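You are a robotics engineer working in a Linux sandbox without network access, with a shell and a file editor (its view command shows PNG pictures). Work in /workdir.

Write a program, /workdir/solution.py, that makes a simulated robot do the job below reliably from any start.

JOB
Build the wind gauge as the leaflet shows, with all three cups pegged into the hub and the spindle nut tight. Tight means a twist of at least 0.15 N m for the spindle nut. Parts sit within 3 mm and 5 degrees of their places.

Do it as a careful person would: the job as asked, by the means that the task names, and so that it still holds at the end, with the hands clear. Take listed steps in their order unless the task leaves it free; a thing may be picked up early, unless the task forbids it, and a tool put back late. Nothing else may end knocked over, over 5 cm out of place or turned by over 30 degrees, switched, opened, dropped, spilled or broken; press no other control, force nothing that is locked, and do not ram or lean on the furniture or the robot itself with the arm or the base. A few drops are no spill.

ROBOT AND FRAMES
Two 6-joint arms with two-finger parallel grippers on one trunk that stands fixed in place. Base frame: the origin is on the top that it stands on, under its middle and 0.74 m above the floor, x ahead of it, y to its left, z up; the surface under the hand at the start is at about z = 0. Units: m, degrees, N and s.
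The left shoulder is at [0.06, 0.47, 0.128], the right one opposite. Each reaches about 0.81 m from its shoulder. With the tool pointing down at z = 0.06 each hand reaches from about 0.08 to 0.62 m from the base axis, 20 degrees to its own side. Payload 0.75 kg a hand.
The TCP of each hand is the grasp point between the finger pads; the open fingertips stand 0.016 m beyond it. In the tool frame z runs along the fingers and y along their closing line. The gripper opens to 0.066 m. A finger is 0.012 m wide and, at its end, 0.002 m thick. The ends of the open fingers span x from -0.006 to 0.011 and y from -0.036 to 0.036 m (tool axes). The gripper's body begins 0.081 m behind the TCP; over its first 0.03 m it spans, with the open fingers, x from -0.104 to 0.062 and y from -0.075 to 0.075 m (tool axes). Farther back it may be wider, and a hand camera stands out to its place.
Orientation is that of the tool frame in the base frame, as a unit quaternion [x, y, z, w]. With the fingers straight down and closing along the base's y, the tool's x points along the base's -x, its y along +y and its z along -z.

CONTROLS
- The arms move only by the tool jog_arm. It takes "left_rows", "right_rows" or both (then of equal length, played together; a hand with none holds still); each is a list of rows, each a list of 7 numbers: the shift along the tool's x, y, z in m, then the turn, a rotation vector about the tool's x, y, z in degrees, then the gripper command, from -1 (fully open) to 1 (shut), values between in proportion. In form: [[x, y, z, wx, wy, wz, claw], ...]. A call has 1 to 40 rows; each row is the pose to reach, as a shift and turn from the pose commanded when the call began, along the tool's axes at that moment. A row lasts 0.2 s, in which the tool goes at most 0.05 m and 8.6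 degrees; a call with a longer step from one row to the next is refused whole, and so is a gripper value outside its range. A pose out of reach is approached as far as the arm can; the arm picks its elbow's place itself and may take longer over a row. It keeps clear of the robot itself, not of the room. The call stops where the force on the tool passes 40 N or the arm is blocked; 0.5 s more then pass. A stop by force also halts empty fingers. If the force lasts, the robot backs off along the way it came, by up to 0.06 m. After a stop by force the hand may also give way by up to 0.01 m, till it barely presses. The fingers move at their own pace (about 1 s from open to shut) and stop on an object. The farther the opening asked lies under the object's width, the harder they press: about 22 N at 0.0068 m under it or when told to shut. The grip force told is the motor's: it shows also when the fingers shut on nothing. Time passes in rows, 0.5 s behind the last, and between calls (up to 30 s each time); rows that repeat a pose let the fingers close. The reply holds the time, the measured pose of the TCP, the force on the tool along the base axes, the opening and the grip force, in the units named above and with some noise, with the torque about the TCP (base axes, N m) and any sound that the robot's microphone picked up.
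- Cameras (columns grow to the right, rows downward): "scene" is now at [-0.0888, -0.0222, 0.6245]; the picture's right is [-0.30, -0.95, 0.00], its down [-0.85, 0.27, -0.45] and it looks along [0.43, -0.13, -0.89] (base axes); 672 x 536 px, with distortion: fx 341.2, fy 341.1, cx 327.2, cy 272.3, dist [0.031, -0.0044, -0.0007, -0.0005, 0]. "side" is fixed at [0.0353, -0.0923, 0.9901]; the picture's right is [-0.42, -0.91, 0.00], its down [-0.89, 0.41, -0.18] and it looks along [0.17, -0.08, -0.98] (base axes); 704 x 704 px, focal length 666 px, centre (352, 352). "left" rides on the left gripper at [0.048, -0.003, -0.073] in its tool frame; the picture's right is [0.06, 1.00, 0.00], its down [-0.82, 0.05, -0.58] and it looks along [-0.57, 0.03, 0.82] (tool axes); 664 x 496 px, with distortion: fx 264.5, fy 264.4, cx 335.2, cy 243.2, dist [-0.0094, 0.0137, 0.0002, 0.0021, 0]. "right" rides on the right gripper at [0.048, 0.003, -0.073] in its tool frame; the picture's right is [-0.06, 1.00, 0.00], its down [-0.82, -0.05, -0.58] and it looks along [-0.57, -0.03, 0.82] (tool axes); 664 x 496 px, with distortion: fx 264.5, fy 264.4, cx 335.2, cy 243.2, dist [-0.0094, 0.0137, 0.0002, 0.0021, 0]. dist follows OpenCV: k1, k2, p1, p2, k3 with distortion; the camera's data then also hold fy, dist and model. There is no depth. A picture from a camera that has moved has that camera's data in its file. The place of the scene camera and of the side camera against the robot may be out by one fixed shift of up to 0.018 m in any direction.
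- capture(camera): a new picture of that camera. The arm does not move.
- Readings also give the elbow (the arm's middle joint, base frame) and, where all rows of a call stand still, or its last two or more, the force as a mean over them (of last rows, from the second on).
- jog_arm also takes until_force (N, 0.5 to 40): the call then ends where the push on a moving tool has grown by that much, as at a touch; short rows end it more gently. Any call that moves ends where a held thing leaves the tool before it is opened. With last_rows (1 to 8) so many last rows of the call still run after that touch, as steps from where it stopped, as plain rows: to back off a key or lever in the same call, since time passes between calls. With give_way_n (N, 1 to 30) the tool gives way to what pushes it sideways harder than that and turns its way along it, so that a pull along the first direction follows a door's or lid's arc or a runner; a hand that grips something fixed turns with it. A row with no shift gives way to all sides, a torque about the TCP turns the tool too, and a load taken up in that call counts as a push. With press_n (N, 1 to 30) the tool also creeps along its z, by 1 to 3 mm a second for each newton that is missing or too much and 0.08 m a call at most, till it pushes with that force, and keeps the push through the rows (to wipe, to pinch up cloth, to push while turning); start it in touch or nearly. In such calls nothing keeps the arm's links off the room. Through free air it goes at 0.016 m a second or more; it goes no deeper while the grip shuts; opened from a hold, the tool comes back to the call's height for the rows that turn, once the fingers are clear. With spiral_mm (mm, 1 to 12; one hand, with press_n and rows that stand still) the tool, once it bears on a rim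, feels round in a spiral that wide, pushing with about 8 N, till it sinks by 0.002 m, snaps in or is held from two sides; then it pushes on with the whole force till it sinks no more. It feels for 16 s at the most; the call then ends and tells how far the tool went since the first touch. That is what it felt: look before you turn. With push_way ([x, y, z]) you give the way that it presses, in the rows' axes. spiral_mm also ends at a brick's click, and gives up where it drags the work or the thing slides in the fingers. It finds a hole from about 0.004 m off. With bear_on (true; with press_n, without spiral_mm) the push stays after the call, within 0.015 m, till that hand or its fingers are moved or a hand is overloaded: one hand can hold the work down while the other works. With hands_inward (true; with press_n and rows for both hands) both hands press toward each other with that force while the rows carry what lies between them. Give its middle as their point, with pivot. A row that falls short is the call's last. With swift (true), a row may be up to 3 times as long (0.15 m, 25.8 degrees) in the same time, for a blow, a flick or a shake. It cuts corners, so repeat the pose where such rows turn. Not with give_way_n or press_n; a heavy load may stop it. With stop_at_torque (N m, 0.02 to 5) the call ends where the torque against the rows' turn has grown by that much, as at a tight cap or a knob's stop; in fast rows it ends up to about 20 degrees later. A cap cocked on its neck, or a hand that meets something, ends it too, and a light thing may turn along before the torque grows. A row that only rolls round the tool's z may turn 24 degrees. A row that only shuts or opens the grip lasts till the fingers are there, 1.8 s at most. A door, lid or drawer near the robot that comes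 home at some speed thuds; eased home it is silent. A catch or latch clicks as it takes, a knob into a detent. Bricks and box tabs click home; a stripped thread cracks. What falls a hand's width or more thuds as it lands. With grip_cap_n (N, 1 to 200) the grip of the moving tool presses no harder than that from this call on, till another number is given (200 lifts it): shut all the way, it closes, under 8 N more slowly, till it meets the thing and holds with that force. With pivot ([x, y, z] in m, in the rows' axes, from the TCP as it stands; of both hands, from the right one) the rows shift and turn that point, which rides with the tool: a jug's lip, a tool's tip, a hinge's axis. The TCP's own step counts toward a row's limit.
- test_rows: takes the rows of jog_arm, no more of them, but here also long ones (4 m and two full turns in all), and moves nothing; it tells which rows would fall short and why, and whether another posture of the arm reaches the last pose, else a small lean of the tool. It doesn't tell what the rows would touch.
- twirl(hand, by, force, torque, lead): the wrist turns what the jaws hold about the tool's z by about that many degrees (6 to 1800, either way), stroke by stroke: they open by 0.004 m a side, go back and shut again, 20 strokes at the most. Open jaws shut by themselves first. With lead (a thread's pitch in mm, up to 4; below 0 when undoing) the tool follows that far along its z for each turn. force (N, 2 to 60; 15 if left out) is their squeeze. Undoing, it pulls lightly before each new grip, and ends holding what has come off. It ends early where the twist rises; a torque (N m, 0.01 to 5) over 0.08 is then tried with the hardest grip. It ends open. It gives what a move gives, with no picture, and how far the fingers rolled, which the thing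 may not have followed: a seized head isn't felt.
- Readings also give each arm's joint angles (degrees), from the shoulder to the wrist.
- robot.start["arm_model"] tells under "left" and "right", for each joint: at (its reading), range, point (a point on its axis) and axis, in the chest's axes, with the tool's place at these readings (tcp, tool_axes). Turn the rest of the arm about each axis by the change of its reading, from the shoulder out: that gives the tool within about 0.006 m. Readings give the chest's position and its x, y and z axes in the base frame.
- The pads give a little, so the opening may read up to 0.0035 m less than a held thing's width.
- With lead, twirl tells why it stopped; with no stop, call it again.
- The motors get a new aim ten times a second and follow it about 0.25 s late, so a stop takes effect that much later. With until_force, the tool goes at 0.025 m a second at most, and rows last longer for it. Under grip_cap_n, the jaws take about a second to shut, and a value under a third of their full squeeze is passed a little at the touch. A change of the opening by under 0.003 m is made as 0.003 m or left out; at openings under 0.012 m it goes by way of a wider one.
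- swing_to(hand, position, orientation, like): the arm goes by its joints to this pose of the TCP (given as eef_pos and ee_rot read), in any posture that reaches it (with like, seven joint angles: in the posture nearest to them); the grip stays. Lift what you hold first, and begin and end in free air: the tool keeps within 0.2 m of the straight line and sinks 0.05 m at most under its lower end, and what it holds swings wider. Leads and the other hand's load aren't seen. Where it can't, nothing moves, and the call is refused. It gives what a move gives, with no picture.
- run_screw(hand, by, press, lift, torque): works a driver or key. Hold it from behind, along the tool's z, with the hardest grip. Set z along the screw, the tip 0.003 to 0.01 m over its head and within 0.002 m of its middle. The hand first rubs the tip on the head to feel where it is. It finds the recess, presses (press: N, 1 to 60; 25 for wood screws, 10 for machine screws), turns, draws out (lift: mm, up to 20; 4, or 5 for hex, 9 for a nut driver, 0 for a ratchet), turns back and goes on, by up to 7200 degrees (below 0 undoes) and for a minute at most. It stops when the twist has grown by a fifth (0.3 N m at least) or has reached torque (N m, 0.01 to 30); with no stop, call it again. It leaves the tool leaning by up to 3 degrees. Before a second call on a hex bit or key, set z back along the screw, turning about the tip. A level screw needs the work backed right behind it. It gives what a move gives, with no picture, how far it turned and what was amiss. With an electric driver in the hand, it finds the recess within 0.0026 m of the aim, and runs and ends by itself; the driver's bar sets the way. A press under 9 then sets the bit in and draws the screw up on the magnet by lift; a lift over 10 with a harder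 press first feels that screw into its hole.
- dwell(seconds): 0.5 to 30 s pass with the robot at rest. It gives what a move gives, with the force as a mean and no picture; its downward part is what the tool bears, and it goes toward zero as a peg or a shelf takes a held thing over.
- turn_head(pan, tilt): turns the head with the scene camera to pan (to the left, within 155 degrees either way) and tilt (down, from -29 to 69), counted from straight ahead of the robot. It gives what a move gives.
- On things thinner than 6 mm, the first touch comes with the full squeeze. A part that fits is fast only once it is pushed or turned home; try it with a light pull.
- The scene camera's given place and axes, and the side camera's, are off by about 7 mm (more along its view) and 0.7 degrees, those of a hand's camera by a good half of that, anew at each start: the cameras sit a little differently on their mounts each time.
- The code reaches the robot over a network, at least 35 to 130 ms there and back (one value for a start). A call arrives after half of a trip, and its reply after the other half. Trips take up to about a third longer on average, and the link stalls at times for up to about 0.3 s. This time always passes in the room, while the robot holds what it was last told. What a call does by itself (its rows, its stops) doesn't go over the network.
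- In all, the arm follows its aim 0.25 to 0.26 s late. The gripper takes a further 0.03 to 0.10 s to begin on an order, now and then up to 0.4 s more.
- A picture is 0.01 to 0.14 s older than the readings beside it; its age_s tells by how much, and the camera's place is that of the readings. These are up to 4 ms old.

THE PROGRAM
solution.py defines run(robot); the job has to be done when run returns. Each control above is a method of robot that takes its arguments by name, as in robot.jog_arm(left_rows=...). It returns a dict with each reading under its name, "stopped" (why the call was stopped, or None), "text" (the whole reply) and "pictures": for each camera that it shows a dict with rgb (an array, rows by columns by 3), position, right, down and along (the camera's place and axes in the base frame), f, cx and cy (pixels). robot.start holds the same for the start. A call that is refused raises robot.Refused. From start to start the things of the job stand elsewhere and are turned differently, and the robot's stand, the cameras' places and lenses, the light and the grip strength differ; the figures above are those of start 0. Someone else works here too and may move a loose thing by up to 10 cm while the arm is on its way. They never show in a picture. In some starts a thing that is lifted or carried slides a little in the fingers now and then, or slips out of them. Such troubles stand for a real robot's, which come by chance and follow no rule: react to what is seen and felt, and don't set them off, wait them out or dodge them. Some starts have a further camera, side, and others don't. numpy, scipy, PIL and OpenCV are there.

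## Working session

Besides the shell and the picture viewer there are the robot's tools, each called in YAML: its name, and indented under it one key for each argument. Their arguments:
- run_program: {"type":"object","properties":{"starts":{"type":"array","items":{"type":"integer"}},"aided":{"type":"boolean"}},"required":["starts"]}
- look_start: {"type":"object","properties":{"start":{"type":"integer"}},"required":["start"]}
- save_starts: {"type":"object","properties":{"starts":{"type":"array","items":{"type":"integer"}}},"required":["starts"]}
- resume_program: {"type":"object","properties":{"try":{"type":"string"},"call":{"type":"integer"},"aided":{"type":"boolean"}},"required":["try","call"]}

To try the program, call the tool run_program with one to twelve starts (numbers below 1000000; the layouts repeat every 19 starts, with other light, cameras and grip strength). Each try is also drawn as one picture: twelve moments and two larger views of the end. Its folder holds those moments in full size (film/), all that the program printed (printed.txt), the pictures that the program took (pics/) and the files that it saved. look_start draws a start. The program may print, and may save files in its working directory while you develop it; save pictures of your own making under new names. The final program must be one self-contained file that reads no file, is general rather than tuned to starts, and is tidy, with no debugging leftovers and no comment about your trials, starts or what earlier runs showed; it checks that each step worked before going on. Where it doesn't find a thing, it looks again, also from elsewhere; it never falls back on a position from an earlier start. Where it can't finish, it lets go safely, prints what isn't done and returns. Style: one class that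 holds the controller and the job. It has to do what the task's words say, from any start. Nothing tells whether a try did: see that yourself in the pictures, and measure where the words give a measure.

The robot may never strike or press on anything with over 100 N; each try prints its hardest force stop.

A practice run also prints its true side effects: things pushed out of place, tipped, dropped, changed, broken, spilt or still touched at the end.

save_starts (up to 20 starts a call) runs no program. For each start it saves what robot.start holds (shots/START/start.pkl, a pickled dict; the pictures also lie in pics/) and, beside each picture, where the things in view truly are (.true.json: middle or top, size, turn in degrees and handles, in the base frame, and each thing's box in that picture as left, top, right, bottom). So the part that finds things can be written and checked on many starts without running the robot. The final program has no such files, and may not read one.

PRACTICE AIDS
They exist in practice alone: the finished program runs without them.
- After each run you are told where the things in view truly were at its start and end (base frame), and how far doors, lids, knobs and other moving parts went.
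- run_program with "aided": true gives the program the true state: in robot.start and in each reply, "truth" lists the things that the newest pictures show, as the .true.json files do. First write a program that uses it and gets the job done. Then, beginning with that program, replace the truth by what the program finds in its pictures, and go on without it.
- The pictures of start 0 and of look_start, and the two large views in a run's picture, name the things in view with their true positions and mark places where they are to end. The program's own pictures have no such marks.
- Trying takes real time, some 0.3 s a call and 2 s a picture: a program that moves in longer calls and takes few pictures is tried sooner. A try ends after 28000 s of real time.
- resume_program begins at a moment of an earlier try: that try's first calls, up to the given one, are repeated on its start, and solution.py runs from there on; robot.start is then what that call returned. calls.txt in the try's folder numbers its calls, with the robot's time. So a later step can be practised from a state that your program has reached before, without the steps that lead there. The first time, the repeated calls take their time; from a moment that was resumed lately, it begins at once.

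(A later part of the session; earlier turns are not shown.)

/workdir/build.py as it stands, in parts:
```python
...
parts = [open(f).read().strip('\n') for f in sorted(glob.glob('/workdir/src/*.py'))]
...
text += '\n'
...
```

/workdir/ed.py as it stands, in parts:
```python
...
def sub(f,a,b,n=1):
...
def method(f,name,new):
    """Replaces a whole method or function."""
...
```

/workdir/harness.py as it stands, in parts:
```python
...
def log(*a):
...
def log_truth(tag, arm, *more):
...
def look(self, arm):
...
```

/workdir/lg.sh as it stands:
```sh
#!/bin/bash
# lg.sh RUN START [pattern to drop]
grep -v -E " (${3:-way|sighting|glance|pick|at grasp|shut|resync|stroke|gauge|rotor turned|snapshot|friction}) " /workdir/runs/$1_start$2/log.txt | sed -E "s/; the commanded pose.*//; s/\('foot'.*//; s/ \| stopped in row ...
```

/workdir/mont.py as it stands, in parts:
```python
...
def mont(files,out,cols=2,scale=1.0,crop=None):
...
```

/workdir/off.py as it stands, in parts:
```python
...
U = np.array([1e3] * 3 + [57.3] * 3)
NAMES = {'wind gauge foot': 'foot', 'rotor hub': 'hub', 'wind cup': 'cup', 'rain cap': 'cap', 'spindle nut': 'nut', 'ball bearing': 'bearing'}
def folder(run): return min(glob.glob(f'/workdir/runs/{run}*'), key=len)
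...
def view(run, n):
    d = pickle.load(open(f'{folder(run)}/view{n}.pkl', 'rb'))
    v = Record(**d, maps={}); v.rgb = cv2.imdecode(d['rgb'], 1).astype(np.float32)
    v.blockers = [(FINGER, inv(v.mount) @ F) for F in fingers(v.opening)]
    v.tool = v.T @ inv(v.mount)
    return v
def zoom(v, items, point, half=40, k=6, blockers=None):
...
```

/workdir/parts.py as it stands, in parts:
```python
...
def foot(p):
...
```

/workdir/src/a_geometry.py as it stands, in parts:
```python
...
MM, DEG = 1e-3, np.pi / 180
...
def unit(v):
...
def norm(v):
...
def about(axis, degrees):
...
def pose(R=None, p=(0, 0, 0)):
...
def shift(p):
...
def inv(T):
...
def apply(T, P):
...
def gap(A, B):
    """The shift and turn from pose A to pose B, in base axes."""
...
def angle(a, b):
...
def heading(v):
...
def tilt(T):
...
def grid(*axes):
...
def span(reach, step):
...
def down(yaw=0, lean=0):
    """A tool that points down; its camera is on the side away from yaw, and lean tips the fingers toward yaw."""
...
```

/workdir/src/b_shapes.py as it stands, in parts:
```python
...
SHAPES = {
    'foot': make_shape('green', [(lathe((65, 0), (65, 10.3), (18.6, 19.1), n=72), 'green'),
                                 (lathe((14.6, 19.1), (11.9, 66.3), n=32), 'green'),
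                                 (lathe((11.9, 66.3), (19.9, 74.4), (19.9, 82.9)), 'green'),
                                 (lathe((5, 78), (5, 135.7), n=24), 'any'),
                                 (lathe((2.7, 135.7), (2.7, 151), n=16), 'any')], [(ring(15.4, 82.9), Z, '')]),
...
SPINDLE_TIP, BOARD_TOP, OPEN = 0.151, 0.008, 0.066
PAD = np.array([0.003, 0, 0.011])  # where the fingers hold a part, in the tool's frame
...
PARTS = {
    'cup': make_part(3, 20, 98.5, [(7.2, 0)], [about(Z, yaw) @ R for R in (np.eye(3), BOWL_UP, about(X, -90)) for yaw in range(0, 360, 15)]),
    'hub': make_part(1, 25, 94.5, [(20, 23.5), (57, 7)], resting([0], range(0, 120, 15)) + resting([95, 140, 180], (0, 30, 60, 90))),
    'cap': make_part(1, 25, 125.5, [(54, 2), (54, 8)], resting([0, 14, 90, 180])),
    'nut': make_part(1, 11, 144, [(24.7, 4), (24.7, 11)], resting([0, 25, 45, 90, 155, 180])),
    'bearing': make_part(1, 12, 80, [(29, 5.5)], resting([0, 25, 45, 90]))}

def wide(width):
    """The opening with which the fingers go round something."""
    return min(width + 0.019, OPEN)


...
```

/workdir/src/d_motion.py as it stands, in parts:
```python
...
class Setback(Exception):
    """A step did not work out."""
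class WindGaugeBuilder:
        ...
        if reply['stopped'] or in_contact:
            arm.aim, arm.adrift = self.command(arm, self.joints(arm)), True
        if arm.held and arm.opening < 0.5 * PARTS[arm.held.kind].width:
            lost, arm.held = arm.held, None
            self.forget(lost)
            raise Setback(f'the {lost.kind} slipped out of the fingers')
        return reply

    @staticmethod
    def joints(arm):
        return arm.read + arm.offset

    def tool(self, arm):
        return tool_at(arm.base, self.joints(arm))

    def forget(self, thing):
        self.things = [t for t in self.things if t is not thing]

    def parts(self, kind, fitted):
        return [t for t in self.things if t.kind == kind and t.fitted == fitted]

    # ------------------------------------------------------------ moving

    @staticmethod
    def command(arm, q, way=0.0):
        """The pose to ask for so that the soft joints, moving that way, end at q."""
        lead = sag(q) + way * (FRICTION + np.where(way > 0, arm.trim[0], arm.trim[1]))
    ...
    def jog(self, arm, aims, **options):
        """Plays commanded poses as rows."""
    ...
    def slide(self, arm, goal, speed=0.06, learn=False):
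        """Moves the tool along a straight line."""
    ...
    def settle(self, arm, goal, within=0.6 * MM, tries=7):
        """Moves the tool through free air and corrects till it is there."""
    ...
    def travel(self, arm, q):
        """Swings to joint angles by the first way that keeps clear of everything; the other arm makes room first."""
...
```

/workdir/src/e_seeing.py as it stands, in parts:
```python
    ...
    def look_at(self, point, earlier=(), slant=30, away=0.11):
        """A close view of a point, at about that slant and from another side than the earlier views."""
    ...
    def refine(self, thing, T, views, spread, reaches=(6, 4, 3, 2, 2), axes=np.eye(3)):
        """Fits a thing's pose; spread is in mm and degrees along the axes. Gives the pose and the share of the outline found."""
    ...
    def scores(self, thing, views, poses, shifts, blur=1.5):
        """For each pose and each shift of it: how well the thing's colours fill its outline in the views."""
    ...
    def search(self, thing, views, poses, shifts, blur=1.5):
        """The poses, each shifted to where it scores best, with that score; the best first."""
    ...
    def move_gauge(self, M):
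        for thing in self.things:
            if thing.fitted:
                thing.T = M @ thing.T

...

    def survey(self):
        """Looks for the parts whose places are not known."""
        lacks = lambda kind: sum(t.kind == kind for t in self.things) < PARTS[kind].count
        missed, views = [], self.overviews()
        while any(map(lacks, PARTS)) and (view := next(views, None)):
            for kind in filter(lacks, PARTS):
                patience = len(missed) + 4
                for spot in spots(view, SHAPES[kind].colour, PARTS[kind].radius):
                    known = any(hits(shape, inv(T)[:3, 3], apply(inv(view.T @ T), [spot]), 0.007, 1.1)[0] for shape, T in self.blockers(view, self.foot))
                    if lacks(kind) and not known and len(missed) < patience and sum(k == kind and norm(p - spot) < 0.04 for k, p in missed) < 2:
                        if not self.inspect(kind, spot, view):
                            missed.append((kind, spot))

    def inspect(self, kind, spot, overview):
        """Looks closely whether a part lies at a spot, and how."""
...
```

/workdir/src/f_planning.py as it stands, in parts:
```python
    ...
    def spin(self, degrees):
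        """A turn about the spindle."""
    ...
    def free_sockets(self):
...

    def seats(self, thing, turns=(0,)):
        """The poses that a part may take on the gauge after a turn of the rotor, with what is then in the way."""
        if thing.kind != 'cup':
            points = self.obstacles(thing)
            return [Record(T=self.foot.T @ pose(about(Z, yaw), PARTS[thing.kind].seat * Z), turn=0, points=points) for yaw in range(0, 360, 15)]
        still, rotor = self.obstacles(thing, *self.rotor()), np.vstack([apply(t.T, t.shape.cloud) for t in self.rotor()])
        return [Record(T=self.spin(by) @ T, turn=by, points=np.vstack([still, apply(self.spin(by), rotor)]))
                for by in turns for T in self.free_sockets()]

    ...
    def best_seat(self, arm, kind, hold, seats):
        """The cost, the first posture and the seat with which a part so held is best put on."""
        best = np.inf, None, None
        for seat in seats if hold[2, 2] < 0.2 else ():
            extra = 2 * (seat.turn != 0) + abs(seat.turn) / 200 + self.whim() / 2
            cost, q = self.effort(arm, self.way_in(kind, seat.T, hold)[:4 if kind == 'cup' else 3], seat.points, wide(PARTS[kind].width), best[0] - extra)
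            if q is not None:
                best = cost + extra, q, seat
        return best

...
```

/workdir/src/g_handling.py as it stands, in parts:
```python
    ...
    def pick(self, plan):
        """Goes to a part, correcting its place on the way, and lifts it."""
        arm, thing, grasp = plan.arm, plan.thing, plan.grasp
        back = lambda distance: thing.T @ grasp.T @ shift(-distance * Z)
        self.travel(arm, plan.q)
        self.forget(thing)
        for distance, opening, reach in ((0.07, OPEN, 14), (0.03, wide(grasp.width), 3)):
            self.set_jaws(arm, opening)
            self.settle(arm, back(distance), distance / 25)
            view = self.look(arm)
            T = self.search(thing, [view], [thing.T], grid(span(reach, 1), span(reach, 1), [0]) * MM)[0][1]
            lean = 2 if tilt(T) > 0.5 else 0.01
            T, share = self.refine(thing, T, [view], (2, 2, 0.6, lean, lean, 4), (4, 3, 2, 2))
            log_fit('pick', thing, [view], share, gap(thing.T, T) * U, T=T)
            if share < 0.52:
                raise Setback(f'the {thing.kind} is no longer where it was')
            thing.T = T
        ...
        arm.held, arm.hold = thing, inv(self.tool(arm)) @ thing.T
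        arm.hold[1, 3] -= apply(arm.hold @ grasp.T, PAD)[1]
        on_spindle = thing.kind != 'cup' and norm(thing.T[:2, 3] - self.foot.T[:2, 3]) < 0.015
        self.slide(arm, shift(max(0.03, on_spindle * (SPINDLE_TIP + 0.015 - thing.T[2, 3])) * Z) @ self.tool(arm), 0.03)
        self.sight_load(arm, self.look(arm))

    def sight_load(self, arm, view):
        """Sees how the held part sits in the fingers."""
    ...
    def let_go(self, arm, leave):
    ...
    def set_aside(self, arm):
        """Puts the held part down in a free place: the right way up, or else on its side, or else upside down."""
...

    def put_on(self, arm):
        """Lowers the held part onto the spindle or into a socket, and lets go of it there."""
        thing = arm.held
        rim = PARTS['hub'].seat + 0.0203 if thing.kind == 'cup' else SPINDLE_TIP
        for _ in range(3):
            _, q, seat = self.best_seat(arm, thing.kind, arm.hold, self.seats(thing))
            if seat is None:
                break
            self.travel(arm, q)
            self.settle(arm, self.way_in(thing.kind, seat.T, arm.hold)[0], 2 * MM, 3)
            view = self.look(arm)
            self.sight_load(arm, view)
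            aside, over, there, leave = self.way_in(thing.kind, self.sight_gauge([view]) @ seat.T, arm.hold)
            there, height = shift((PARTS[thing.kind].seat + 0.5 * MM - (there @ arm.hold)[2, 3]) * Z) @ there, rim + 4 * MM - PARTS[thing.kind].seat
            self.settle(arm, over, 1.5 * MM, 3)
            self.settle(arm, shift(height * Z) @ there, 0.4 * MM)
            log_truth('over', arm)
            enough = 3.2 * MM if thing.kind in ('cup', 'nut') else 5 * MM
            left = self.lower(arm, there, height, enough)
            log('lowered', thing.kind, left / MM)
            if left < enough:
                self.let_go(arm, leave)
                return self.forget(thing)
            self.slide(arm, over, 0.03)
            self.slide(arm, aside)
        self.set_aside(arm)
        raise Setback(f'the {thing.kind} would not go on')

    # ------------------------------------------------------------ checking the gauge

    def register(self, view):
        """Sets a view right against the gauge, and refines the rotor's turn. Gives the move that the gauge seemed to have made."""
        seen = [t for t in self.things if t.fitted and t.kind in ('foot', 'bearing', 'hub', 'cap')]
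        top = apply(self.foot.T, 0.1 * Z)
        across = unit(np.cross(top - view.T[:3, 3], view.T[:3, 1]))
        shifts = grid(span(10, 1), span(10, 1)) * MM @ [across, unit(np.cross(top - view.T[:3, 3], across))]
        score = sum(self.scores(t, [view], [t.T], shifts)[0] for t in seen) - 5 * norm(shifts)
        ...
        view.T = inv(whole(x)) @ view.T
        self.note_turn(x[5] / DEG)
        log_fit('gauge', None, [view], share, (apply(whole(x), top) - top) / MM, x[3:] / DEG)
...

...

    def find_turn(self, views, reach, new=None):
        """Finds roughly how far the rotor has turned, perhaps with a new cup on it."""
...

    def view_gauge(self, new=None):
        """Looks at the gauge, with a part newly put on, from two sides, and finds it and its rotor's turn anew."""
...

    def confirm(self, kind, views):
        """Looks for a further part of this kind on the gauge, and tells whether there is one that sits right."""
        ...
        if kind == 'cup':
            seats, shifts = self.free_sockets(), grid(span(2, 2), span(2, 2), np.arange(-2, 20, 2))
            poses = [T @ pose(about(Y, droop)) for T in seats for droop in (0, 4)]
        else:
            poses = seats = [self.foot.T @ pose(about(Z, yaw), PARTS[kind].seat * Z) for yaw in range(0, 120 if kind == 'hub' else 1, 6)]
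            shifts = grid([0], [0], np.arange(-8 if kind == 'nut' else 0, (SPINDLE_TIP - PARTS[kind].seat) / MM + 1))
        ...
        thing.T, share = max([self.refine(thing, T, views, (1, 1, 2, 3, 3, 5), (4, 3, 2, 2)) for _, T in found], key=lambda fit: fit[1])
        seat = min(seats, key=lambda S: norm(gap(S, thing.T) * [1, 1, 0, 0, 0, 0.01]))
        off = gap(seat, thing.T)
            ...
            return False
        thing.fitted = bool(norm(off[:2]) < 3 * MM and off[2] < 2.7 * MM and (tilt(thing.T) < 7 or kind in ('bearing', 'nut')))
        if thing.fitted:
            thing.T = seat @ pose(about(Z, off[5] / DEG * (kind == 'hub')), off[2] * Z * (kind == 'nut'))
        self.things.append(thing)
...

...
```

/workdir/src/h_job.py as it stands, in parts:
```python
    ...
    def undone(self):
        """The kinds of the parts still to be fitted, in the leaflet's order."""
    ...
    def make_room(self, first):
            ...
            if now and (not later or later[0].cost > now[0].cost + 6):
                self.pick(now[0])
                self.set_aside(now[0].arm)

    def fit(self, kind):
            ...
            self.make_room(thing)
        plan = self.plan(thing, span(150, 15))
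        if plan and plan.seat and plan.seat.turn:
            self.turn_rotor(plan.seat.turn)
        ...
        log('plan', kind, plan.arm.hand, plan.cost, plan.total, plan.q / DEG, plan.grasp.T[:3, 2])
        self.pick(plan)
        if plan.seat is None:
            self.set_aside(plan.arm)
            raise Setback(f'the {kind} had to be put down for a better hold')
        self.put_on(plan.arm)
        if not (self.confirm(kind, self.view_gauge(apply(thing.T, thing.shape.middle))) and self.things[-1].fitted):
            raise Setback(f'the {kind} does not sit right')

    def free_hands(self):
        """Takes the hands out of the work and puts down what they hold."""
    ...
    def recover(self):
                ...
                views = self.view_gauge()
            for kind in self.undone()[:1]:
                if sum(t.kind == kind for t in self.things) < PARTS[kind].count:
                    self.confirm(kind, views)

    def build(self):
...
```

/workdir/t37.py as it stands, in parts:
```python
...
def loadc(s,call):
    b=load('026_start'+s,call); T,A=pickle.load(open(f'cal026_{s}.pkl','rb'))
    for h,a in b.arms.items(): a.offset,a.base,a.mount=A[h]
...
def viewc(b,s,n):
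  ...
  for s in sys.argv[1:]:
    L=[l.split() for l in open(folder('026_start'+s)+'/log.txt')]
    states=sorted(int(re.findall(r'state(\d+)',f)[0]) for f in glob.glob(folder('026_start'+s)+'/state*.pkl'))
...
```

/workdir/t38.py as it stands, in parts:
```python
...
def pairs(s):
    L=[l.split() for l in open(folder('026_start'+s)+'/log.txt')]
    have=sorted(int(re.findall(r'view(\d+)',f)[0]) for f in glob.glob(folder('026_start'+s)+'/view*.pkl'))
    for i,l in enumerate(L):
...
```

```bash
cd /workdir; cat > e5.py <<'EOF'
from ed import *
method('g','note_turn','''
    def turning(self):
        """The hub and the cups on it, also those that are not yet known to sit right."""
        return self.rotor() + [t for t in self.doubtful() if t.kind == 'cup']

    def note_turn(self, degrees):
        for thing in self.turning():
            thing.T = self.spin(degrees) @ thing.T
''')
method('g','find_turn','''
    def find_turn(self, views, reach):
        """Finds roughly how far the rotor has turned."""
        rotor, things = self.turning(), self.things
        turns = span(reach if 1 < len(rotor) < 4 else min(reach, 60), 3)
        self.things = [t for t in things if not any(t is part for part in rotor)]
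        score = sum(self.scores(t, views, [self.spin(by) @ t.T for by in turns], np.zeros((1, 3)))[:, 0] for t in rotor)
        self.things = things
        log('rotor turned', turns[np.argmax(score - 0.06 * np.abs(turns) / reach)], np.max(score))
        self.note_turn(turns[np.argmax(score - 0.06 * np.abs(turns) / reach)])
''')
method('g','view_gauge','''
    def view_gauge(self):
        """Looks at the gauge from two sides, finds it and its rotor's turn anew, and forgets what is in doubt."""
        point = apply(self.foot.T, 0.11 * Z)
        aim = np.mean([point] + [apply(t.T, t.shape.middle) for t in self.doubtful()], axis=0)
        views = []
        for _ in range(2):
            views.append(self.look_at(aim, views, slant=42, away=0.14))
        best = self.search(self.foot, views, [self.foot.T], grid(span(30, 2), span(30, 2), [0]) * MM)[0][1]
        if norm(gap(self.foot.T, best)[:3]) > 5 * MM:
            self.move_gauge(best @ inv(self.foot.T))
        self.find_turn(views, 180)
        M = shift(np.mean([apply(self.register(view), point) - point for view in views], axis=0) * [1, 1, 0])
        self.move_gauge(M)
        for view in views:
            view.T = M @ view.T
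        for thing in self.doubtful():
            self.forget(thing)
        return views
''')
sub('d','''    def parts(self, kind, fitted):
        return [t for t in self.things if t.kind == kind and t.fitted == fitted]
''','''    def parts(self, kind, fitted):
        return [t for t in self.things if t.kind == kind and t.fitted == fitted]

    def doubtful(self):
        """The parts on the gauge that are not known to sit right."""
        return [t for t in self.things if not t.fitted and t.T[2, 3] > 0.07 and t is not self.left.held and t is not self.right.held]
''')
sub('e','''        for thing in self.things:
            if thing.fitted:
                thing.T = M @ thing.T''','''        for thing in [t for t in self.things if t.fitted] + self.doubtful():
            thing.T = M @ thing.T''')
method('f','way_in','''
    @staticmethod
    def way_in(kind, T, hold):
        """The tool's poses for putting a held part at T: where the camera sees that place, over it, there, and leaving."""
        there = shift(0.5 * MM * Z) @ T @ inv(hold)
        if kind == 'cup':
            aside = shift(0.055 * Z) @ there @ shift([0.012, 0.025 * there[2, 2], -0.03 * norm(there[:2, 2])])
            return [aside, shift(0.024 * Z) @ there, there, there @ shift(-0.05 * Z)]
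        over = shift((SPINDLE_TIP + 0.02 - T[2, 3]) * Z) @ there
        return [shift(-0.04 * unit(there[:3, 0] * [1, 1, 0])) @ over, over, there, over]
''')
sub('f',"self.way_in(kind, seat.T, hold)[:4 if kind == 'cup' else 3]","self.way_in(kind, shift(MM * Z) @ seat.T, hold)")
method('g','put_on','''
    def put_on(self, arm):
        """Brings the held part over the spindle or a socket, as the hand's camera shows it, and lowers it there."""
        thing = arm.held
        for _ in range(4):
            _, q, seat = self.best_seat(arm, thing.kind, arm.hold, self.seats(thing))
            if seat is None:
                break
            planned = self.way_in(thing.kind, seat.T, arm.hold)
            self.travel(arm, q)
            self.settle(arm, planned[0], 2 * MM, 3)
            view = self.look(arm)
            self.sight_load(arm, view)
            self.find_turn([view], 24)
            T = self.register(view) @ (self.nearest_seat(thing.kind, seat.T) if thing.kind == 'cup' else seat.T)
            aside, over, there, leave = self.way_in(thing.kind, T, arm.hold)
            if norm(gap(planned[2], there)[3:]) > 10 * DEG:
                continue
            height = RIMS[thing.kind] + 4 * MM - PARTS[thing.kind].seat
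            self.slide(arm, shift((aside - over)[2, 3] * Z) @ over)
            self.settle(arm, over, 1.5 * MM, 3)
            self.settle(arm, shift(height * Z) @ there, 0.4 * MM)
            log_truth('over', arm)
            if self.lower(arm, there, height):
                return self.let_go(arm, leave)
            self.slide(arm, shift((aside - over)[2, 3] * Z) @ over, 0.03)
        self.set_aside(arm)
        raise Setback(f'the {thing.kind} would not go on')

    def push_home(self, arm):
        """Lowers a part that was stuck on its way down."""
        thing, tool = arm.held, self.tool(arm)
        height = max(thing.T[2, 3] - PARTS[thing.kind].seat, 3 * MM)
        self.lower(arm, shift(-height * Z) @ tool, height)
        self.let_go(arm, self.way_in(thing.kind, self.tool(arm) @ arm.hold, arm.hold)[3])
''')
method('g','lower','''
    def lower(self, arm, goal, height):
        """Lowers the held part from that height over the goal, feeling round where it bears on a rim. Tells whether it got there."""
        start, felt = height, 0
        enough = 3.2 * MM if arm.held.kind in ('cup', 'nut') else 5 * MM
        while height > 0:
            height = max(height - (3 * MM if start - height < 0.032 or height < 0.008 else 6 * MM), 0)
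            self.slide(arm, shift(height * Z) @ goal, 0.02)
            left = self.tool(arm)[2, 3] - goal[2, 3]
            if left > max(height + 2.8 * MM, enough):
                log('blocked', left / MM, height / MM)
                if felt == 2:
                    break
                felt += 1
                self.jog(arm, [arm.aim] * 2, press_n=6, spiral_mm=4, push_way=(-arm.aim[2, :3]).tolist())
                height = self.tool(arm)[2, 3] - goal[2, 3]
                log('felt', gap(goal, self.tool(arm)) * U)
                if height > left - 1.5 * MM:
                    break
                goal = shift(gap(goal, self.tool(arm))[:3] * [1, 1, 0]) @ goal
        log('lowered', arm.held.kind, (self.tool(arm)[2, 3] - goal[2, 3]) / MM)
        return self.tool(arm)[2, 3] - goal[2, 3] < enough
''')
sub('g','''        arm.hold[1, 3] -= apply(arm.hold @ grasp.T, PAD)[1]
        on_spindle''','''        arm.hold[1, 3] -= apply(arm.hold @ grasp.T, PAD)[1]

    def lift(self, arm):
        thing = arm.held
        on_spindle''')
sub('g','''"""Goes to a part, correcting its place on the way, and lifts it."""''','''"""Goes to a part, correcting its place on the way, and grips it."""''')
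sub('f','''    def seats(self, thing, turns=(0,)):''','''    def nearest_seat(self, kind, T):
        """The place on the gauge that a part at T is nearest to."""
        if kind == 'cup':
            return min(self.free_sockets(), key=lambda S: norm(gap(S, T) * [1, 1, 0, 0, 0, 0.01]))
        return self.foot.T @ pose(about(Z, heading(T[:3, 0])), PARTS[kind].seat * Z)

    def seats(self, thing, turns=(0,)):''')
sub('g','''            seats, shifts = self.free_sockets(), grid(span(2, 2), span(2, 2), np.arange(-2, 20, 2))
            poses = [T @ pose(about(Y, droop)) for T in seats for droop in (0, 4)]''','''            poses = [T @ pose(about(Y, droop)) for T in self.free_sockets() for droop in (0, 4)]
            shifts = grid(span(2, 2), span(2, 2), np.arange(-2, 20, 2))''')
sub('g','poses = seats = [','poses = [')
sub('g',"seat = min(seats, key=lambda S: norm(gap(S, thing.T) * [1, 1, 0, 0, 0, 0.01]))","seat = self.nearest_seat(kind, thing.T)")
sub('g',"thing.T = seat @ pose(about(Z, off[5] / DEG * (kind == 'hub')), off[2] * Z * (kind == 'nut'))","thing.T = shift(off[2] * Z * (kind == 'nut')) @ seat")
sub('g',"thing.fitted = bool(norm(off[:2]) < 3 * MM and","thing.fitted = bool(norm(off[:2]) < 3.5 * MM and")
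sub('b',"\n\n\ndef wide(width):","\nRIMS = {kind: PARTS['hub'].seat + 0.0203 if kind == 'cup' else SPINDLE_TIP for kind in PARTS}  # where a part begins to go in\n\n\ndef wide(width):")
sub('h','''                self.pick(now[0])
''','''                self.pick(now[0])
                self.lift(now[0].arm)
''')
sub('h','''        self.pick(plan)
        if plan.seat is None:
            self.set_aside(plan.arm)
            raise Setback(f'the {kind} had to be put down for a better hold')
        self.put_on(plan.arm)
        if not (self.confirm(kind, self.view_gauge(apply(thing.T, thing.shape.middle))) and self.things[-1].fitted):
            raise Setback(f'the {kind} does not sit right')
''','''        self.pick(plan)
        if stuck:
            self.push_home(plan.arm)
        else:
            self.lift(plan.arm)
            self.put_on(plan.arm)
        if not self.confirm(kind, self.view_gauge()):
            raise Setback(f'the {kind} does not sit right')
''')
sub('h','''        plan = self.plan(thing, span(150, 15))
''','''        off = gap(self.nearest_seat(kind, thing.T), thing.T)
        stuck = norm(off[:2]) < 5 * MM and 0.07 < thing.T[2, 3] < RIMS[kind] - 2 * MM and tilt(thing.T) < 15
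        plan = self.plan(thing, [0] if stuck else span(150, 15))
''')
sub('g','''        self.set_aside(arm)
        raise Setback(f'the {thing.kind} would not go on')''','''        self.set_aside(arm)
        raise Setback(f'the {thing.kind} had to be put down for a better hold')''')
sub('h','''            for kind in self.undone()[:1]:
                if sum(t.kind == kind for t in self.things) < PARTS[kind].count:
                    self.confirm(kind, views)
''','''            while self.undone() and self.lacks(self.undone()[0]) and self.confirm(self.undone()[0], views):
                pass
''')
sub('e','''    def survey(self):
        """Looks for the parts whose places are not known."""
        lacks = lambda kind: sum(t.kind == kind for t in self.things) < PARTS[kind].count
''','''    def lacks(self, kind):
        return sum(t.kind == kind for t in self.things) < PARTS[kind].count

    def survey(self):
        """Looks for the parts whose places are not known."""
''')
sub('e',"map(lacks, PARTS)","map(self.lacks, PARTS)")
sub('e',"filter(lacks, PARTS)","filter(self.lacks, PARTS)")
sub('e',"if lacks(kind) and","if self.lacks(kind) and")
EOF
python3 e5.py; python3 build.py dev; ./lg.sh 026 1 "way|sighting|at grasp|resync|stroke|snapshot|friction|gauge|rotor turned" | grep -E "inspect|glance|pick cup|SETB|load cup" | cut -c1-170 | head -60
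```

```text
1631 lines
49 glance cup [142.5 -50.   12. ] 0.47
53 inspect cup at [122.3 -35.3   6.6] tilt 86 err [-1.7 -1.3 -2.4] t90 share 0.45 [0.42 0.45 0.20 0.35] 0.42
58 glance cup [360.  167.5  12. ] 0.59
63 inspect cup at [344.5 182.8  24.4] tilt 2 err [ 5.5 -1.2 -8.6] t1 share 0.67 [0.67 0.36 0.20 0.32] 0.57
66 glance cup [502.5 260.   12. ] 0.39
69 inspect cup at [462.6 224.8  31.9] tilt 3 err [ 4.6 -9.2  7.9] t90 share 0.51 [0.38 0.33 0.51 0.25] 0.45
72 glance cup [440.  227.5  12. ] 0.33
75 inspect cup at [462.3 224.4  32. ] tilt 4 err [ 4.3 -9.6  8. ] t90 share 0.44 [0.27 0.30 0.44 0.30] 0.41
78 glance cup [92.5 -7.5 12. ] 0.29
82 inspect cup at [107.6 -11.5  23.3] tilt 5 err [-16.4  22.5  14.3] t90 share 0.19 [0.13 0.18 0.15 0.19] 0.20
85 glance hub [ 312.5 -295.    12. ] 0.71
88 inspect hub at [ 310.8 -288.1   23.9] tilt 0 err [-3.2 -3.1 -0.1] t0 share 0.66 [0.64 0.54 0.36 0.32 0.24 0.32 0.18 0.25] 0.60
91 glance cap [ 197.5 -307.5   12. ] 0.47
95 inspect cap at [ 201.5 -297.    16.2] tilt 0 err [-4.5 -1.   2.2] t0 share 0.82 [0.58 0.76 0.83 0.57 0.14 0.15] 0.42
98 glance nut [ 195. -165.   12.] 0.68
101 inspect nut at [ 197.2 -161.2    5.6] tilt 0 err [-1.8 -1.2 -1.4] t0 share 0.81 [0.71 0.84 0.79 0.62 0.63 0.57 0.60 0.60 0.35 0.32] 0.72
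104 glance bearing [ 350. -155.   12.] 0.50
107 inspect bearing at [ 349.3 -155.3    7.7] tilt 0 err [-1.7 -5.3  0.7] t0 share 0.66 [0.67 0.38 0.41 0.26 0.33 0.27 0.21] 0.49
114 glance cup [140. -55.  12.] 0.46
118 inspect cup at [123.9 -32.9   6.7] tilt 88 err [-0.1  1.1 -2.3] t90 share 0.80 [0.50 0.80 0.38 0.20] 0.41
122 glance cup [497.5 252.5  12. ] 0.41
125 inspect cup at [462.8 224.9  31.8] tilt 3 err [ 4.8 -9.1  7.8] t90 share 0.52 [0.30 0.37 0.52 0.26] 0.47
128 glance cup [435. 220.  12.] 0.23
131 inspect cup at [452.3 238.1  28.3] tilt 2 err [-5.7  4.1  4.3] t90 share 0.16 [0.16 0.16 0.12 0.12] 0.24
171 glance cup [502.5 260.   12. ] 0.39
174 inspect cup at [462.6 224.8  31. ] tilt 2 err [ 4.6 -9.2  7. ] t90 share 0.51 [0.39 0.32 0.51 0.25] 0.45
177 glance cup [440.  227.5  12. ] 0.32
180 inspect cup at [462.2 224.1  32.2] tilt 3 err [ 4.2 -9.9  8.2] t90 share 0.44 [0.34 0.31 0.44 0.24] 0.40
186 glance cup [497.5 252.5  12. ] 0.40
189 inspect cup at [462.1 225.5  33.4] tilt 3 err [ 4.1 -8.5  9.4] t90 share 0.46 [0.41 0.40 0.46 0.29] 0.42
192 glance cup [437.5 220.   12. ] 0.31
195 inspect cup at [498.2 265.7  20. ] tilt 90 err [40.2 31.7 -4. ] t90 share 0.63 [0.63 0.35 0.32 0.36] 0.47
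291 pick cup at [124.4 -33.    6.6] tilt 89 err [ 0.4  1.  -2.4] t90 share 0.92 [ 0.4 -0.2  0.2  0.7 -0.5  0.2]
294 pick cup at [124.4 -32.9   6.5] tilt 91 err [ 0.4  1.1 -2.5] t90 share 0.88 [ 0.   0.2  0.7  1.7 -1.3 -0. ]
302 load cup at [124.7 -32.9  37.2] tilt 91 err [ 0.7  1.1 -2.8] t91 share 0.90 [ 0.1 -0.2 -0.3 -0.4 -0.1 -0. ]
308 load cup at [ 281.7 -113.3  159. ] tilt 1 err [ 1.7 -2.3  0. ] t1 share 0.83 [ 0.5 -0.1 -1.3  0.4  1.2 -0.1]
312 load cup at [ 320.  -452.    71.2] tilt 90 err [-7.  -4.   1.2] t90 share 0.86 [ 0.8  0.1  1.3  0.3 -1.6  0.2]
320 glance cup [ 320.2 -476.5   21.6] 0.73
324 inspect cup at [ 319.6 -449.7   10. ] tilt 90 err [-6.4 -3.7  1. ] t90 share 0.84 [0.84 0.40 0.45 0.24] 0.65
351 pick cup at [ 318.5 -449.9   10.1] tilt 91 err [-7.5 -3.9  1.1] t90 share 0.81 [-1.2 -0.2  1.3  1.1 -1.   0.1]
354 pick cup at [ 318.9 -450.1   10.3] tilt 90 err [-7.1 -4.1  1.3] t90 share 0.74 [ 0.3 -0.1  0.3  0.3  0.4  0.1]
359 load cup at [ 319.4 -451.8   41.5] tilt 91 err [-7.6 -3.8  0.5] t91 share 0.89 [-0.4 -0.2  0.7  0.1 -0.5 -0.1]
364 load cup at [277.3   5.2 159.1] tilt 1 err [ 0.3 -2.8 -1.9] t1 share 0.77 [-0.6  0.4  1.1  0.5 -1.   0.4]
412 pick cup at [497.6 267.3  19.8] tilt 90 err [39.6 33.3 -4.2] t90 share 0.48 [-0.5  1.2  0.7  0.6 -0.8 -0.4]
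412 SETBACK the cup is no longer where it was
425 glance cup [502.5 260.   12. ] 0.47
428 inspect cup at [464.4 225.5  30.4] tilt 0 err [ 6.4 -8.5  6.4] t90 share 0.40 [0.25 0.31 0.40 0.29] 0.35
431 glance cup [440.  227.5  12. ] 0.31
435 inspect cup at [506.7 247.1  18.8] tilt 91 err [48.7 13.1 -5.2] t90 share 0.51 [0.51 0.39 0.44 0.20] 0.40
441 glance cup [497.5 252.5  12. ] 0.39
444 inspect cup at [457.8 231.4  19.2] tilt 89 err [-0.2 -2.6 -4.8] t90 share 0.69 [0.69 0.44 0.34 0.43] 0.42
448 pick cup at [457.6 231.   19.3] tilt 90 err [-0.4 -3.  -4.7] t90 share 0.71 [-0.2  0.9  1.3 -0.1  1.5 -1.4]
451 pick cup at [457.8 231.2  19.5] tilt 90 err [-0.2 -2.8 -4.5] t90 share 0.77 [ 0.1  0.3 -0.   0.9 -0.2 -0.2]
458 load cup at [457.8 231.4  47.2] tilt 91 err [-0.2 -2.6 -3.8] t90 share 0.84 [ 0.6  0.8 -0.4  0.1 -0.2 -0.8]
464 load cup at [397.5   5.1 160.2] tilt 0 err [ 2.5 -3.9 -0.8] t1 share 0.82 [ 0.1 -0.1  0.   0.   0.1  0.3]
492 pick cup at [341.7 175.8  24.6] tilt 2 err [-0.3 -5.2 -8.4] t2 share 0.82 [-3.7 -7.1 -0.5 -0.6  1.1  0.5]
499 pick cup at [341.9 173.8  24.7] tilt 2 err [-0.1 -7.2 -8.3] t2 share 0.59 [ 0.6 -2.   0.2  0.2  0.2 -0.6]
504 load cup at [342.  179.4  62.2] tilt 3 err [-0.  -2.6  0.2] t0 share 0.73 [ 6.7 -0.5 -6.6  0.7 -0.3 -0.4]
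509 load cup at [256.8 -30.3 146.7] tilt 24 err [-0.2 -1.3 -3.3] t20 share 0.66 [ 6.6  0.6 -7.8 -1.5 23.7  0.5]
509 SETBACK the left arm cannot reach that far
```

```bash
cd /workdir; cat > t39.py <<'EOF'
from t37 import *
import off, time
def cases(s):
    L=[l.split() for l in open(folder('026_start'+s)+'/log.txt')]
    have=sorted(int(re.findall(r'view(\d+)',f)[0]) for f in glob.glob(folder('026_start'+s)+'/view*.pkl'))
    for i,l in enumerate(L):
        if len(l)>1 and l[1]=='glance':
            spot=np.array([float(x) for x in re.search(r'\[(.*?)\]',' '.join(l)).group(1).split()])*MM
            nxt=[m for m in L[i+1:i+8] if len(m)>1 and m[1] in('inspect','glance')]
            if nxt and nxt[0][1]=='inspect': yield l[2],spot,[int(l[0]),int(nxt[0][0])],nxt[0][nxt[0].index('share')+1]
kinds=sys.argv[1].split(',')
for s in sys.argv[2:]:
    for kind,spot,pair,old in cases(s):
        if kind not in kinds: continue
        b=loadc(s,None); vs=[viewc(b,s,n) for n in pair]; b.things=[b.foot]
        f=[t['centre'] for n in (3,6,9,12,5,8) if glob.glob(folder('026_start'+s)+f'/view{n}.pkl') for t in view('026_start'+s,n).truth if 'foot' in t['name']][0]
        d=(b.foot.T[:3,3]-f)*[1,1,0]
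        it=iter(vs); b.look_at=lambda *a,**k: next(it); res=[]
        off.log=lambda *a: None
        off.log_fit=lambda tag,thing,views,share,*a: res.append((thing,share,a))
        t0=time.time(); ok=b.inspect(kind,spot,None)
        if not res: print(s,pair[1],kind,'old',old,'no glance'); continue
        t,share,a=res[0]; c=apply(t.T,t.shape.middle*([0,0,1] if kind=='hub' else 1))-d
        th=min([x for v in vs for x in v.truth if NAMES.get(x['name'])==kind],key=lambda x:norm(x['centre']-c),default=None)
        print(s,pair[1],kind,'old',old,'OK ' if ok else 'no ',round(share,2),th and (c-th['centre'])/MM,round(tilt(t.T)),th and th['tilt'],*[np.round(x,2).tolist() for x in a],round(time.time()-t0,1),flush=True)
EOF
cat > r39.sh <<'EOF'
python3 t39.py $1 8 15 1 > /tmp/a.txt 2>&1 & python3 t39.py $1 2 3 4 6 7 > /tmp/b.txt 2>&1; wait; cat /tmp/a.txt /tmp/b.txt | cut -c1-170
EOF
bash r39.sh cup
```

```text
8 53 cup old 0.83 OK  0.85 [-1.8 -2.2  0.1] 90 90 [0.85, 0.85, 0.29, 0.3] 0.47 1.2
8 60 cup old 0.92 OK  0.93 [-1.1 -1.  -0.6] 91 90 [0.93, 0.43, 0.26, 0.29] 0.6 1.3
8 66 cup old 0.83 OK  0.89 [-1.9  0.3 -1.8] 1 1 [0.89, 0.35, 0.48, 0.31] 0.64 1.2
8 250 cup old 0.87 OK  0.86 [ 0.2 -2.4 -0.9] 89 90 [0.86, 0.44, 0.38, 0.3] 0.68 1.2
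8 287 cup old 0.90 OK  0.9 [ 0.8 -1.7 -0.8] 90 90 [0.9, 0.53, 0.54, 0.29] 0.68 1.2
15 52 cup old 0.94 OK  0.94 [ 0.3  1.4 -0.9] 90 90 [0.94, 0.54, 0.37, 0.37] 0.52 1.2
15 60 cup old 0.87 OK  0.91 [ 0.5  1.3 -1.2] 1 1 [0.91, 0.35, 0.27, 0.63] 0.5 1.2
15 69 cup old 0.91 OK  0.92 [ 0.5  0.2 -1.7] 90 90 [0.92, 0.49, 0.34, 0.19] 0.56 1.2
15 364 cup old 0.85 OK  0.87 [-0.2  0.1 -1.7] 90 90 [0.87, 0.6, 0.36, 0.27] 0.61 1.2
1 53 cup old 0.45 OK  0.89 [ 0.6  2.1 -2.8] 89 90 [0.89, 0.52, 0.24, 0.4] 0.42 1.2
1 63 cup old 0.67 OK  0.86 [ 4.1 -0.4 -4.2] 1 1 [0.86, 0.39, 0.23, 0.41] 0.66 1.1
1 69 cup old 0.51 no  0.5 [ 7.9 -8.6  5.6] 2 90 [0.4, 0.39, 0.5, 0.28] 0.49 1.2
1 75 cup old 0.44 no  0.45 [ 9.4 -8.4  6.1] 3 90 [0.33, 0.38, 0.45, 0.3] 0.42 1.1
1 82 cup old 0.19 no  0.2 [-29.9  27.6  14.1] 88 90 [0.2, 0.09, 0.12, 0.08] 0.21 1.1
1 118 cup old 0.80 no  0.54 [-0.1  0.4 -3. ] 88 90 [0.54, 0.52, 0.4, 0.25] 0.44 1.3
1 125 cup old 0.52 no  0.57 [ 3.3  0.2 13.3] 94 90 [0.57, 0.32, 0.54, 0.28] 0.46 1.1
1 131 cup old 0.16 no  0.18 [-2.5  4.3  3.2] 0 90 [0.14, 0.18, 0.12, 0.12] 0.23 1.2
1 174 cup old 0.51 OK  0.6 [ 2.7 -0.4 -4.9] 89 90 [0.4, 0.6, 0.5, 0.3] 0.48 1.3
1 180 cup old 0.44 no  0.44 [ 9.1 -8.7  6.5] 3 90 [0.37, 0.31, 0.44, 0.33] 0.39 1.1
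1 189 cup old 0.46 no  0.47 [ 6.3 -2.7 -8.7] 88 90 [0.47, 0.43, 0.45, 0.3] 0.39 1.2
1 195 cup old 0.63 OK  0.69 [40.1 36.6 -4.7] 90 90 [0.37, 0.69, 0.39, 0.31] 0.47 1.3
1 324 cup old 0.84 OK  0.87 [-1.1  0.7  1. ] 90 90 [0.87, 0.5, 0.52, 0.29] 0.67 1.4
1 428 cup old 0.40 no  0.4 [10.4 -7.4  4.8] 1 90 [0.28, 0.21, 0.4, 0.23] 0.36 1.2
1 435 cup old 0.51 no  0.55 [52.1 14.  -5.3] 92 90 [0.34, 0.55, 0.4, 0.22] 0.42 1.2
1 444 cup old 0.69 OK  0.85 [ 2.8 -1.2 -4.1] 89 90 [0.85, 0.35, 0.46, 0.38] 0.41 1.3
1 526 cup old 0.08 no  0.09 [-29.2  37.8  -5.5] 89 90 [0.04, 0.09, 0.04, 0.06] 0.08 1.2
1 543 cup old 0.85 OK  0.89 [ 0.4  2.4 -1.4] 91 90 [0.89, 0.58, 0.17, 0.12] 0.6 1.2
2 45 cup old 0.87 OK  0.88 [-4.4 -0.5 -1.5] 90 90 [0.88, 0.52, 0.33, 0.28] 0.71 1.2
2 51 cup old 0.83 OK  0.84 [-1.9 -0.6 -1. ] 91 90 [0.84, 0.46, 0.36, 0.32] 0.62 1.1
2 57 cup old 0.91 OK  0.86 [-3.3  0.2 -1.6] 1 1 [0.86, 0.31, 0.27, 0.27] 0.57 1.2
3 52 cup old 0.78 OK  0.9 [ 0.3  1.9 -1.6] 90 90 [0.9, 0.34, 0.29, 0.22] 0.56 1.2
3 58 cup old 0.67 OK  0.84 [ 2.4  1.4 -0.9] 2 1 [0.84, 0.37, 0.39, 0.21] 0.66 1.1
3 65 cup old 0.68 OK  0.93 [ 2.9  3.1 -1.7] 90 90 [0.93, 0.58, 0.24, 0.32] 0.43 1.2
3 364 cup old 0.88 OK  0.88 [ 2.3 -0.6 -0.9] 91 90 [0.88, 0.56, 0.2, 0.21] 0.63 1.2
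4 47 cup old 0.87 OK  0.88 [-0.6  0.2 -1.5] 90 90 [0.88, 0.3, 0.29, 0.23] 0.56 1.1
4 54 cup old 0.91 OK  0.87 [-2.4 -1.2 -1. ] 91 90 [0.87, 0.42, 0.26, 0.27] 0.52 1.3
4 60 cup old 0.85 OK  0.9 [-1.7  0.1 -2.4] 1 1 [0.9, 0.27, 0.36, 0.17] 0.62 1.1
6 46 cup old 0.84 OK  0.84 [-0.2  0.  -0.5] 1 1 [0.84, 0.27, 0.28, 0.2] 0.68 1.1
6 53 cup old 0.77 OK  0.83 [ 0.2  0.3 -1.1] 90 90 [0.83, 0.55, 0.33, 0.3] 0.66 1.1
6 60 cup old 0.84 OK  0.86 [0.7 0.1 0.5] 91 90 [0.86, 0.56, 0.37, 0.27] 0.6 1.2
6 232 cup old 0.90 OK  0.89 [ 0.3 -1.2 -2.6] 90 90 [0.89, 0.51, 0.42, 0.31] 0.49 1.1
7 49 cup old 0.41 no  0.38 [10.8 -1.5 12.5] 3 90 [0.37, 0.37, 0.38, 0.38] 0.55 1.1
7 57 cup old 0.80 OK  0.88 [ 3.9  0.1 -3.3] 1 1 [0.88, 0.33, 0.28, 0.54] 0.61 1.1
7 67 cup old 0.92 OK  0.94 [ 4.   4.  -2.4] 90 90 [0.94, 0.24, 0.16, 0.21] 0.48 1.2
7 73 cup old 0.23 no  0.22 [ -6.5 -34.5  14. ] 88 90 [0.22, 0.16, 0.13, 0.12] 0.23 1.3
7 79 cup old 0.09 no  0.07 [ 132.7 -238.5   34.8] 1 90 [0.07, 0.07, 0.07, 0.06] 0.11 1.2
7 117 cup old 0.49 no  0.47 [11.  -0.9 11.3] 4 90 [0.34, 0.32, 0.47, 0.38] 0.55 1.2
7 123 cup old 0.22 no  0.22 [ -6.9 -34.9  10.6] 86 90 [0.22, 0.12, 0.13, 0.05] 0.23 1.3
7 168 cup old 0.40 no  0.37 [ 6.9 -2.5 13.6] 5 90 [0.3, 0.29, 0.37, 0.36] 0.53 1.2
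7 174 cup old 0.22 no  0.21 [ -7.1 -35.3  11.2] 86 90 [0.21, 0.13, 0.12, 0.09] 0.22 1.3
7 185 cup old 0.53 no  0.51 [-0.9 -1.6 17.9] 95 90 [0.36, 0.51, 0.37, 0.39] 0.54 1.2
7 191 cup old 0.41 no  0.22 [ -6.9 -34.3  10.9] 86 90 [0.22, 0.15, 0.13, 0.05] 0.23 1.2
7 286 cup old 0.44 no  0.37 [11.  -2.2 12.7] 3 90 [0.28, 0.3, 0.35, 0.37] 0.56 1.3
7 292 cup old 0.22 no  0.23 [ -7.1 -35.2  11. ] 87 90 [0.23, 0.17, 0.1, 0.07] 0.23 1.2
7 303 cup old 0.45 no  0.38 [10.9 -0.4 12.2] 2 90 [0.36, 0.34, 0.32, 0.38] 0.54 1.2
7 309 cup old 0.27 no  0.23 [ -6.8 -35.4  10.6] 87 90 [0.23, 0.12, 0.11, 0.06] 0.22 1.1
7 414 cup old 0.45 no  0.39 [10.7 -1.2 12.6] 3 90 [0.38, 0.37, 0.39, 0.39] 0.57 1.1
7 420 cup old 0.21 no  0.22 [ -5.9 -32.9  10.1] 88 90 [0.22, 0.16, 0.13, 0.14] 0.22 1.1
7 429 cup old 0.93 OK  0.79 [ 1.1  0.  -1.9] 90 90 [0.79, 0.33, 0.32, 0.36] 0.49 1.1
```

```bash
cd /workdir; R=runs/026_start; python3 mont.py v/a.jpg 4 0.38 ${R}7/o0049_inspect0.jpg ${R}7/o0049_inspect1.jpg ${R}1/o0069_inspect0.jpg ${R}1/o0069_inspect1.jpg ${R}1/o0195_inspect0.jpg ${R}1/o0195_inspect1.jpg ${R}1/o0118_inspect0.jpg ${R}1/o0118_inspect1.jpg
```

```text
(no output)
```

View /workdir/v/a.jpg

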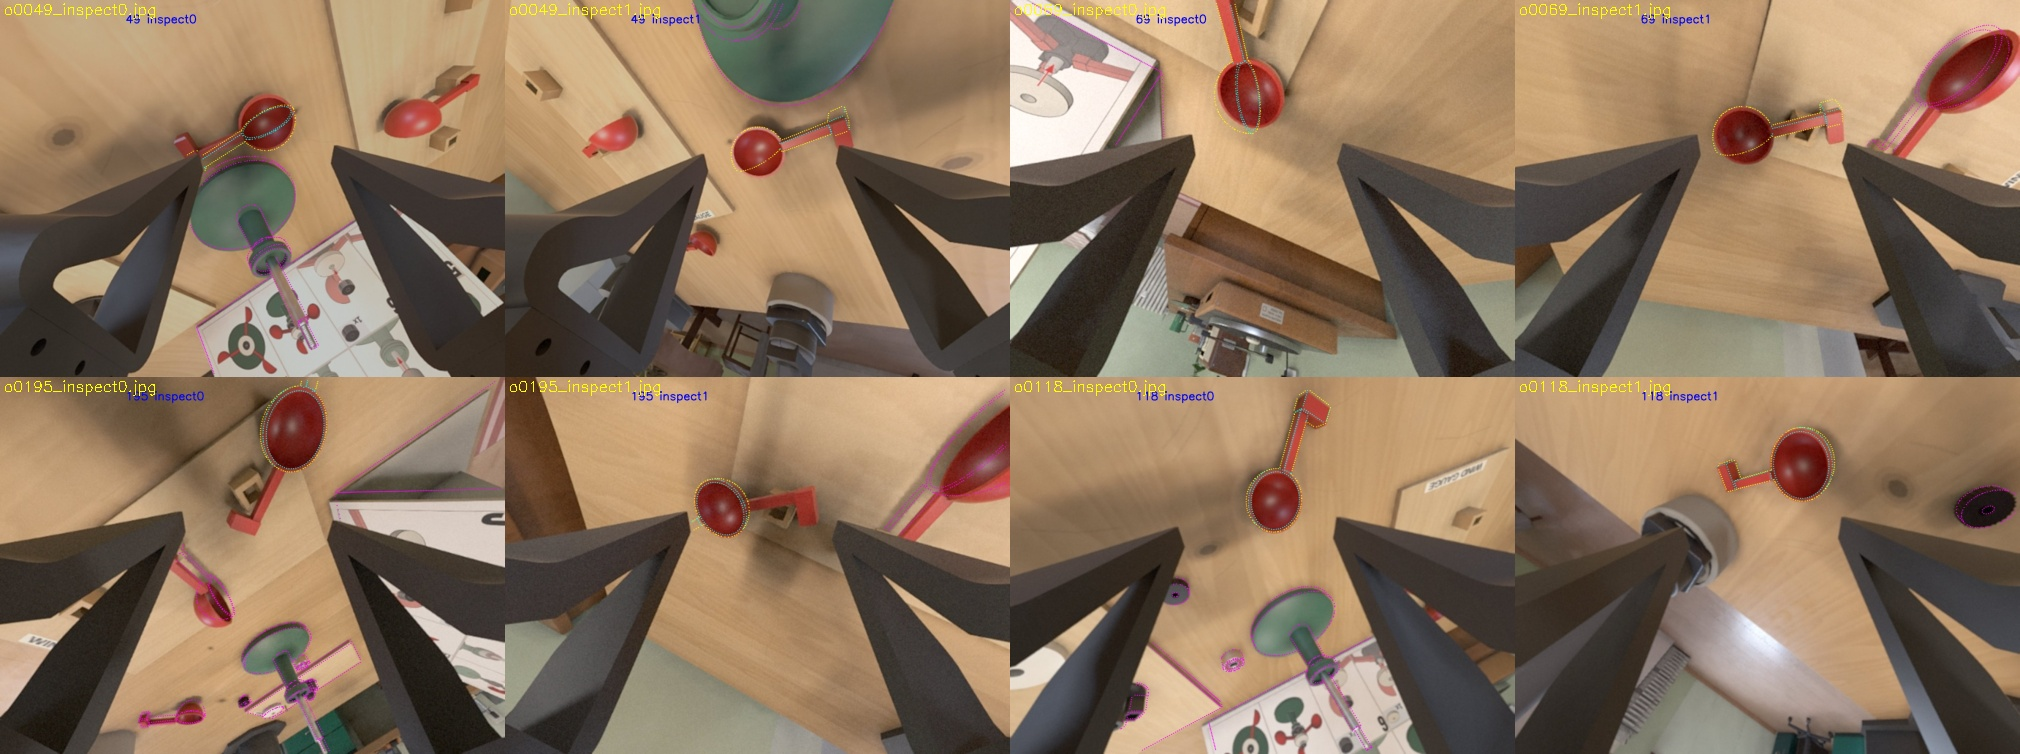

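```bash
cd /workdir; cat > t40.py <<'EOF'
from t37 import *
import off
off.VERBOSE=False
ims=[]
for s,pair,c in (('7',[46,49],None),('1',[66,69],None),('1',[114,118],None)):
    have=sorted(int(re.findall(r'view(\d+)',f)[0]) for f in glob.glob(folder('026_start'+s)+'/view*.pkl'))
    pair=[n for n in have if n<=pair[1]][-2:]
    b=loadc(s,None); vs=[viewc(b,s,n) for n in pair]; b.things=[b.foot]
    aim=apply(vs[1].tool,[-.01,0,.1])
    th=min([x for x in vs[1].truth if x['name']=='wind cup'],key=lambda x:norm(x['centre']-aim)); print(th)
    thing=Record(kind='cup',shape=SHAPES['cup'],fitted=False)
    poses=[pose(R,np.array(th['centre'])*[1,1,0]-(R@thing.shape.middle)*[1,1,0]-(thing.shape.V@R[2]).min()*Z) for R in [about(Z,y)@about(Y,p)@about(X,90) for y in range(0,360,5) for p in (-14,-4,6)]]
    for V in ([vs[0]],[vs[1]],vs):
        f=b.search(thing,V,poses,grid(span(21,3),span(21,3),[0,4,8])*MM,2)
        T,share=b.refine(thing,f[0][1],V,(4,4,4,8,8,10))
        print(s,len(V),round(f[0][0],2),round(share,2),apply(T,thing.shape.heart)/MM,T[:3,3]/MM,round(heading(T[:3,0])),round(90-angle(T[:3,0],Z)),round(tilt(T)),'from',apply(f[0][1],thing.shape.heart)/MM,round(heading(f[0][1][:3,0])))
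    ims+=[zoom(v,[(thing.shape,T)],apply(T,thing.shape.middle),110,2) for v in vs]
mont(ims,'v/a.jpg',3,1)
EOF
python3 t40.py; grep glance runs/026_start7/log.txt | head -3
```

```text
{'name': 'wind cup', 'centre': [0.248, -0.105, 0.009], 'size': [0.104, 0.031, 0.05], 'yaw': 82.0, 'tilt': 90, 'foot_top_z': [-0.018, 0.037]}
7 1 0.65 0.96 [256.8 -81.4  17.8] [ 224.5 -148.9    5.8] 81 14 90 from [255.4 -83.2  19.2] 80
7 1 0.66 0.87 [255.8 -81.   17.5] [ 225.3 -150.1   11.8] 82 9 90 from [256.3 -81.6  19. ] 85
7 2 0.65 0.92 [256.5 -81.3  17.4] [ 224.1 -148.8    5.7] 81 14 90 from [255.4 -83.2  19.2] 80
{'name': 'wind cup', 'centre': [0.458, 0.234, 0.024], 'size': [0.104, 0.031, 0.05], 'yaw': 33.0, 'tilt': 90, 'foot_top_z': [0.008, 0.04]}
1 1 0.68 0.93 [476.5 244.6  24. ] [403.9 224.   31.6] 32 -1 90 from [475.4 244.5  27. ] 30
1 1 0.66 0.85 [477.3 244.4  23.9] [405.  223.4  32.4] 32 -2 90 from [478.  244.3  27. ] 30
1 2 0.58 0.88 [476.8 244.4  23.9] [404.3 223.7  31.2] 32 -1 89 from [478.4 244.5  23. ] 30
{'name': 'wind cup', 'centre': [0.124, -0.034, 0.009], 'size': [0.104, 0.031, 0.05], 'yaw': -36.0, 'tilt': 90, 'foot_top_z': [-0.018, 0.037]}
1 1 0.58 0.95 [138.7 -49.9  16.5] [93.8  9.8  4.1] -37 14 89 from [138.6 -51.5  19.2] -35
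1 1 0.54 0.9 [138.6 -50.1  15.8] [93.5  9.7  4.3] -37 14 90 from [141.6 -51.5  23.2] -35
1 2 0.54 0.92 [138.7 -50.   15.9] [93.6  9.7  4.1] -37 14 89 from [138.6 -51.5  19.2] -35
45 glance cup [245.  -87.5  12. ] 0.51
54 glance cup [347.5  57.5  12. ] 0.63
61 glance cup [137.5  92.5  12. ] 0.63
```

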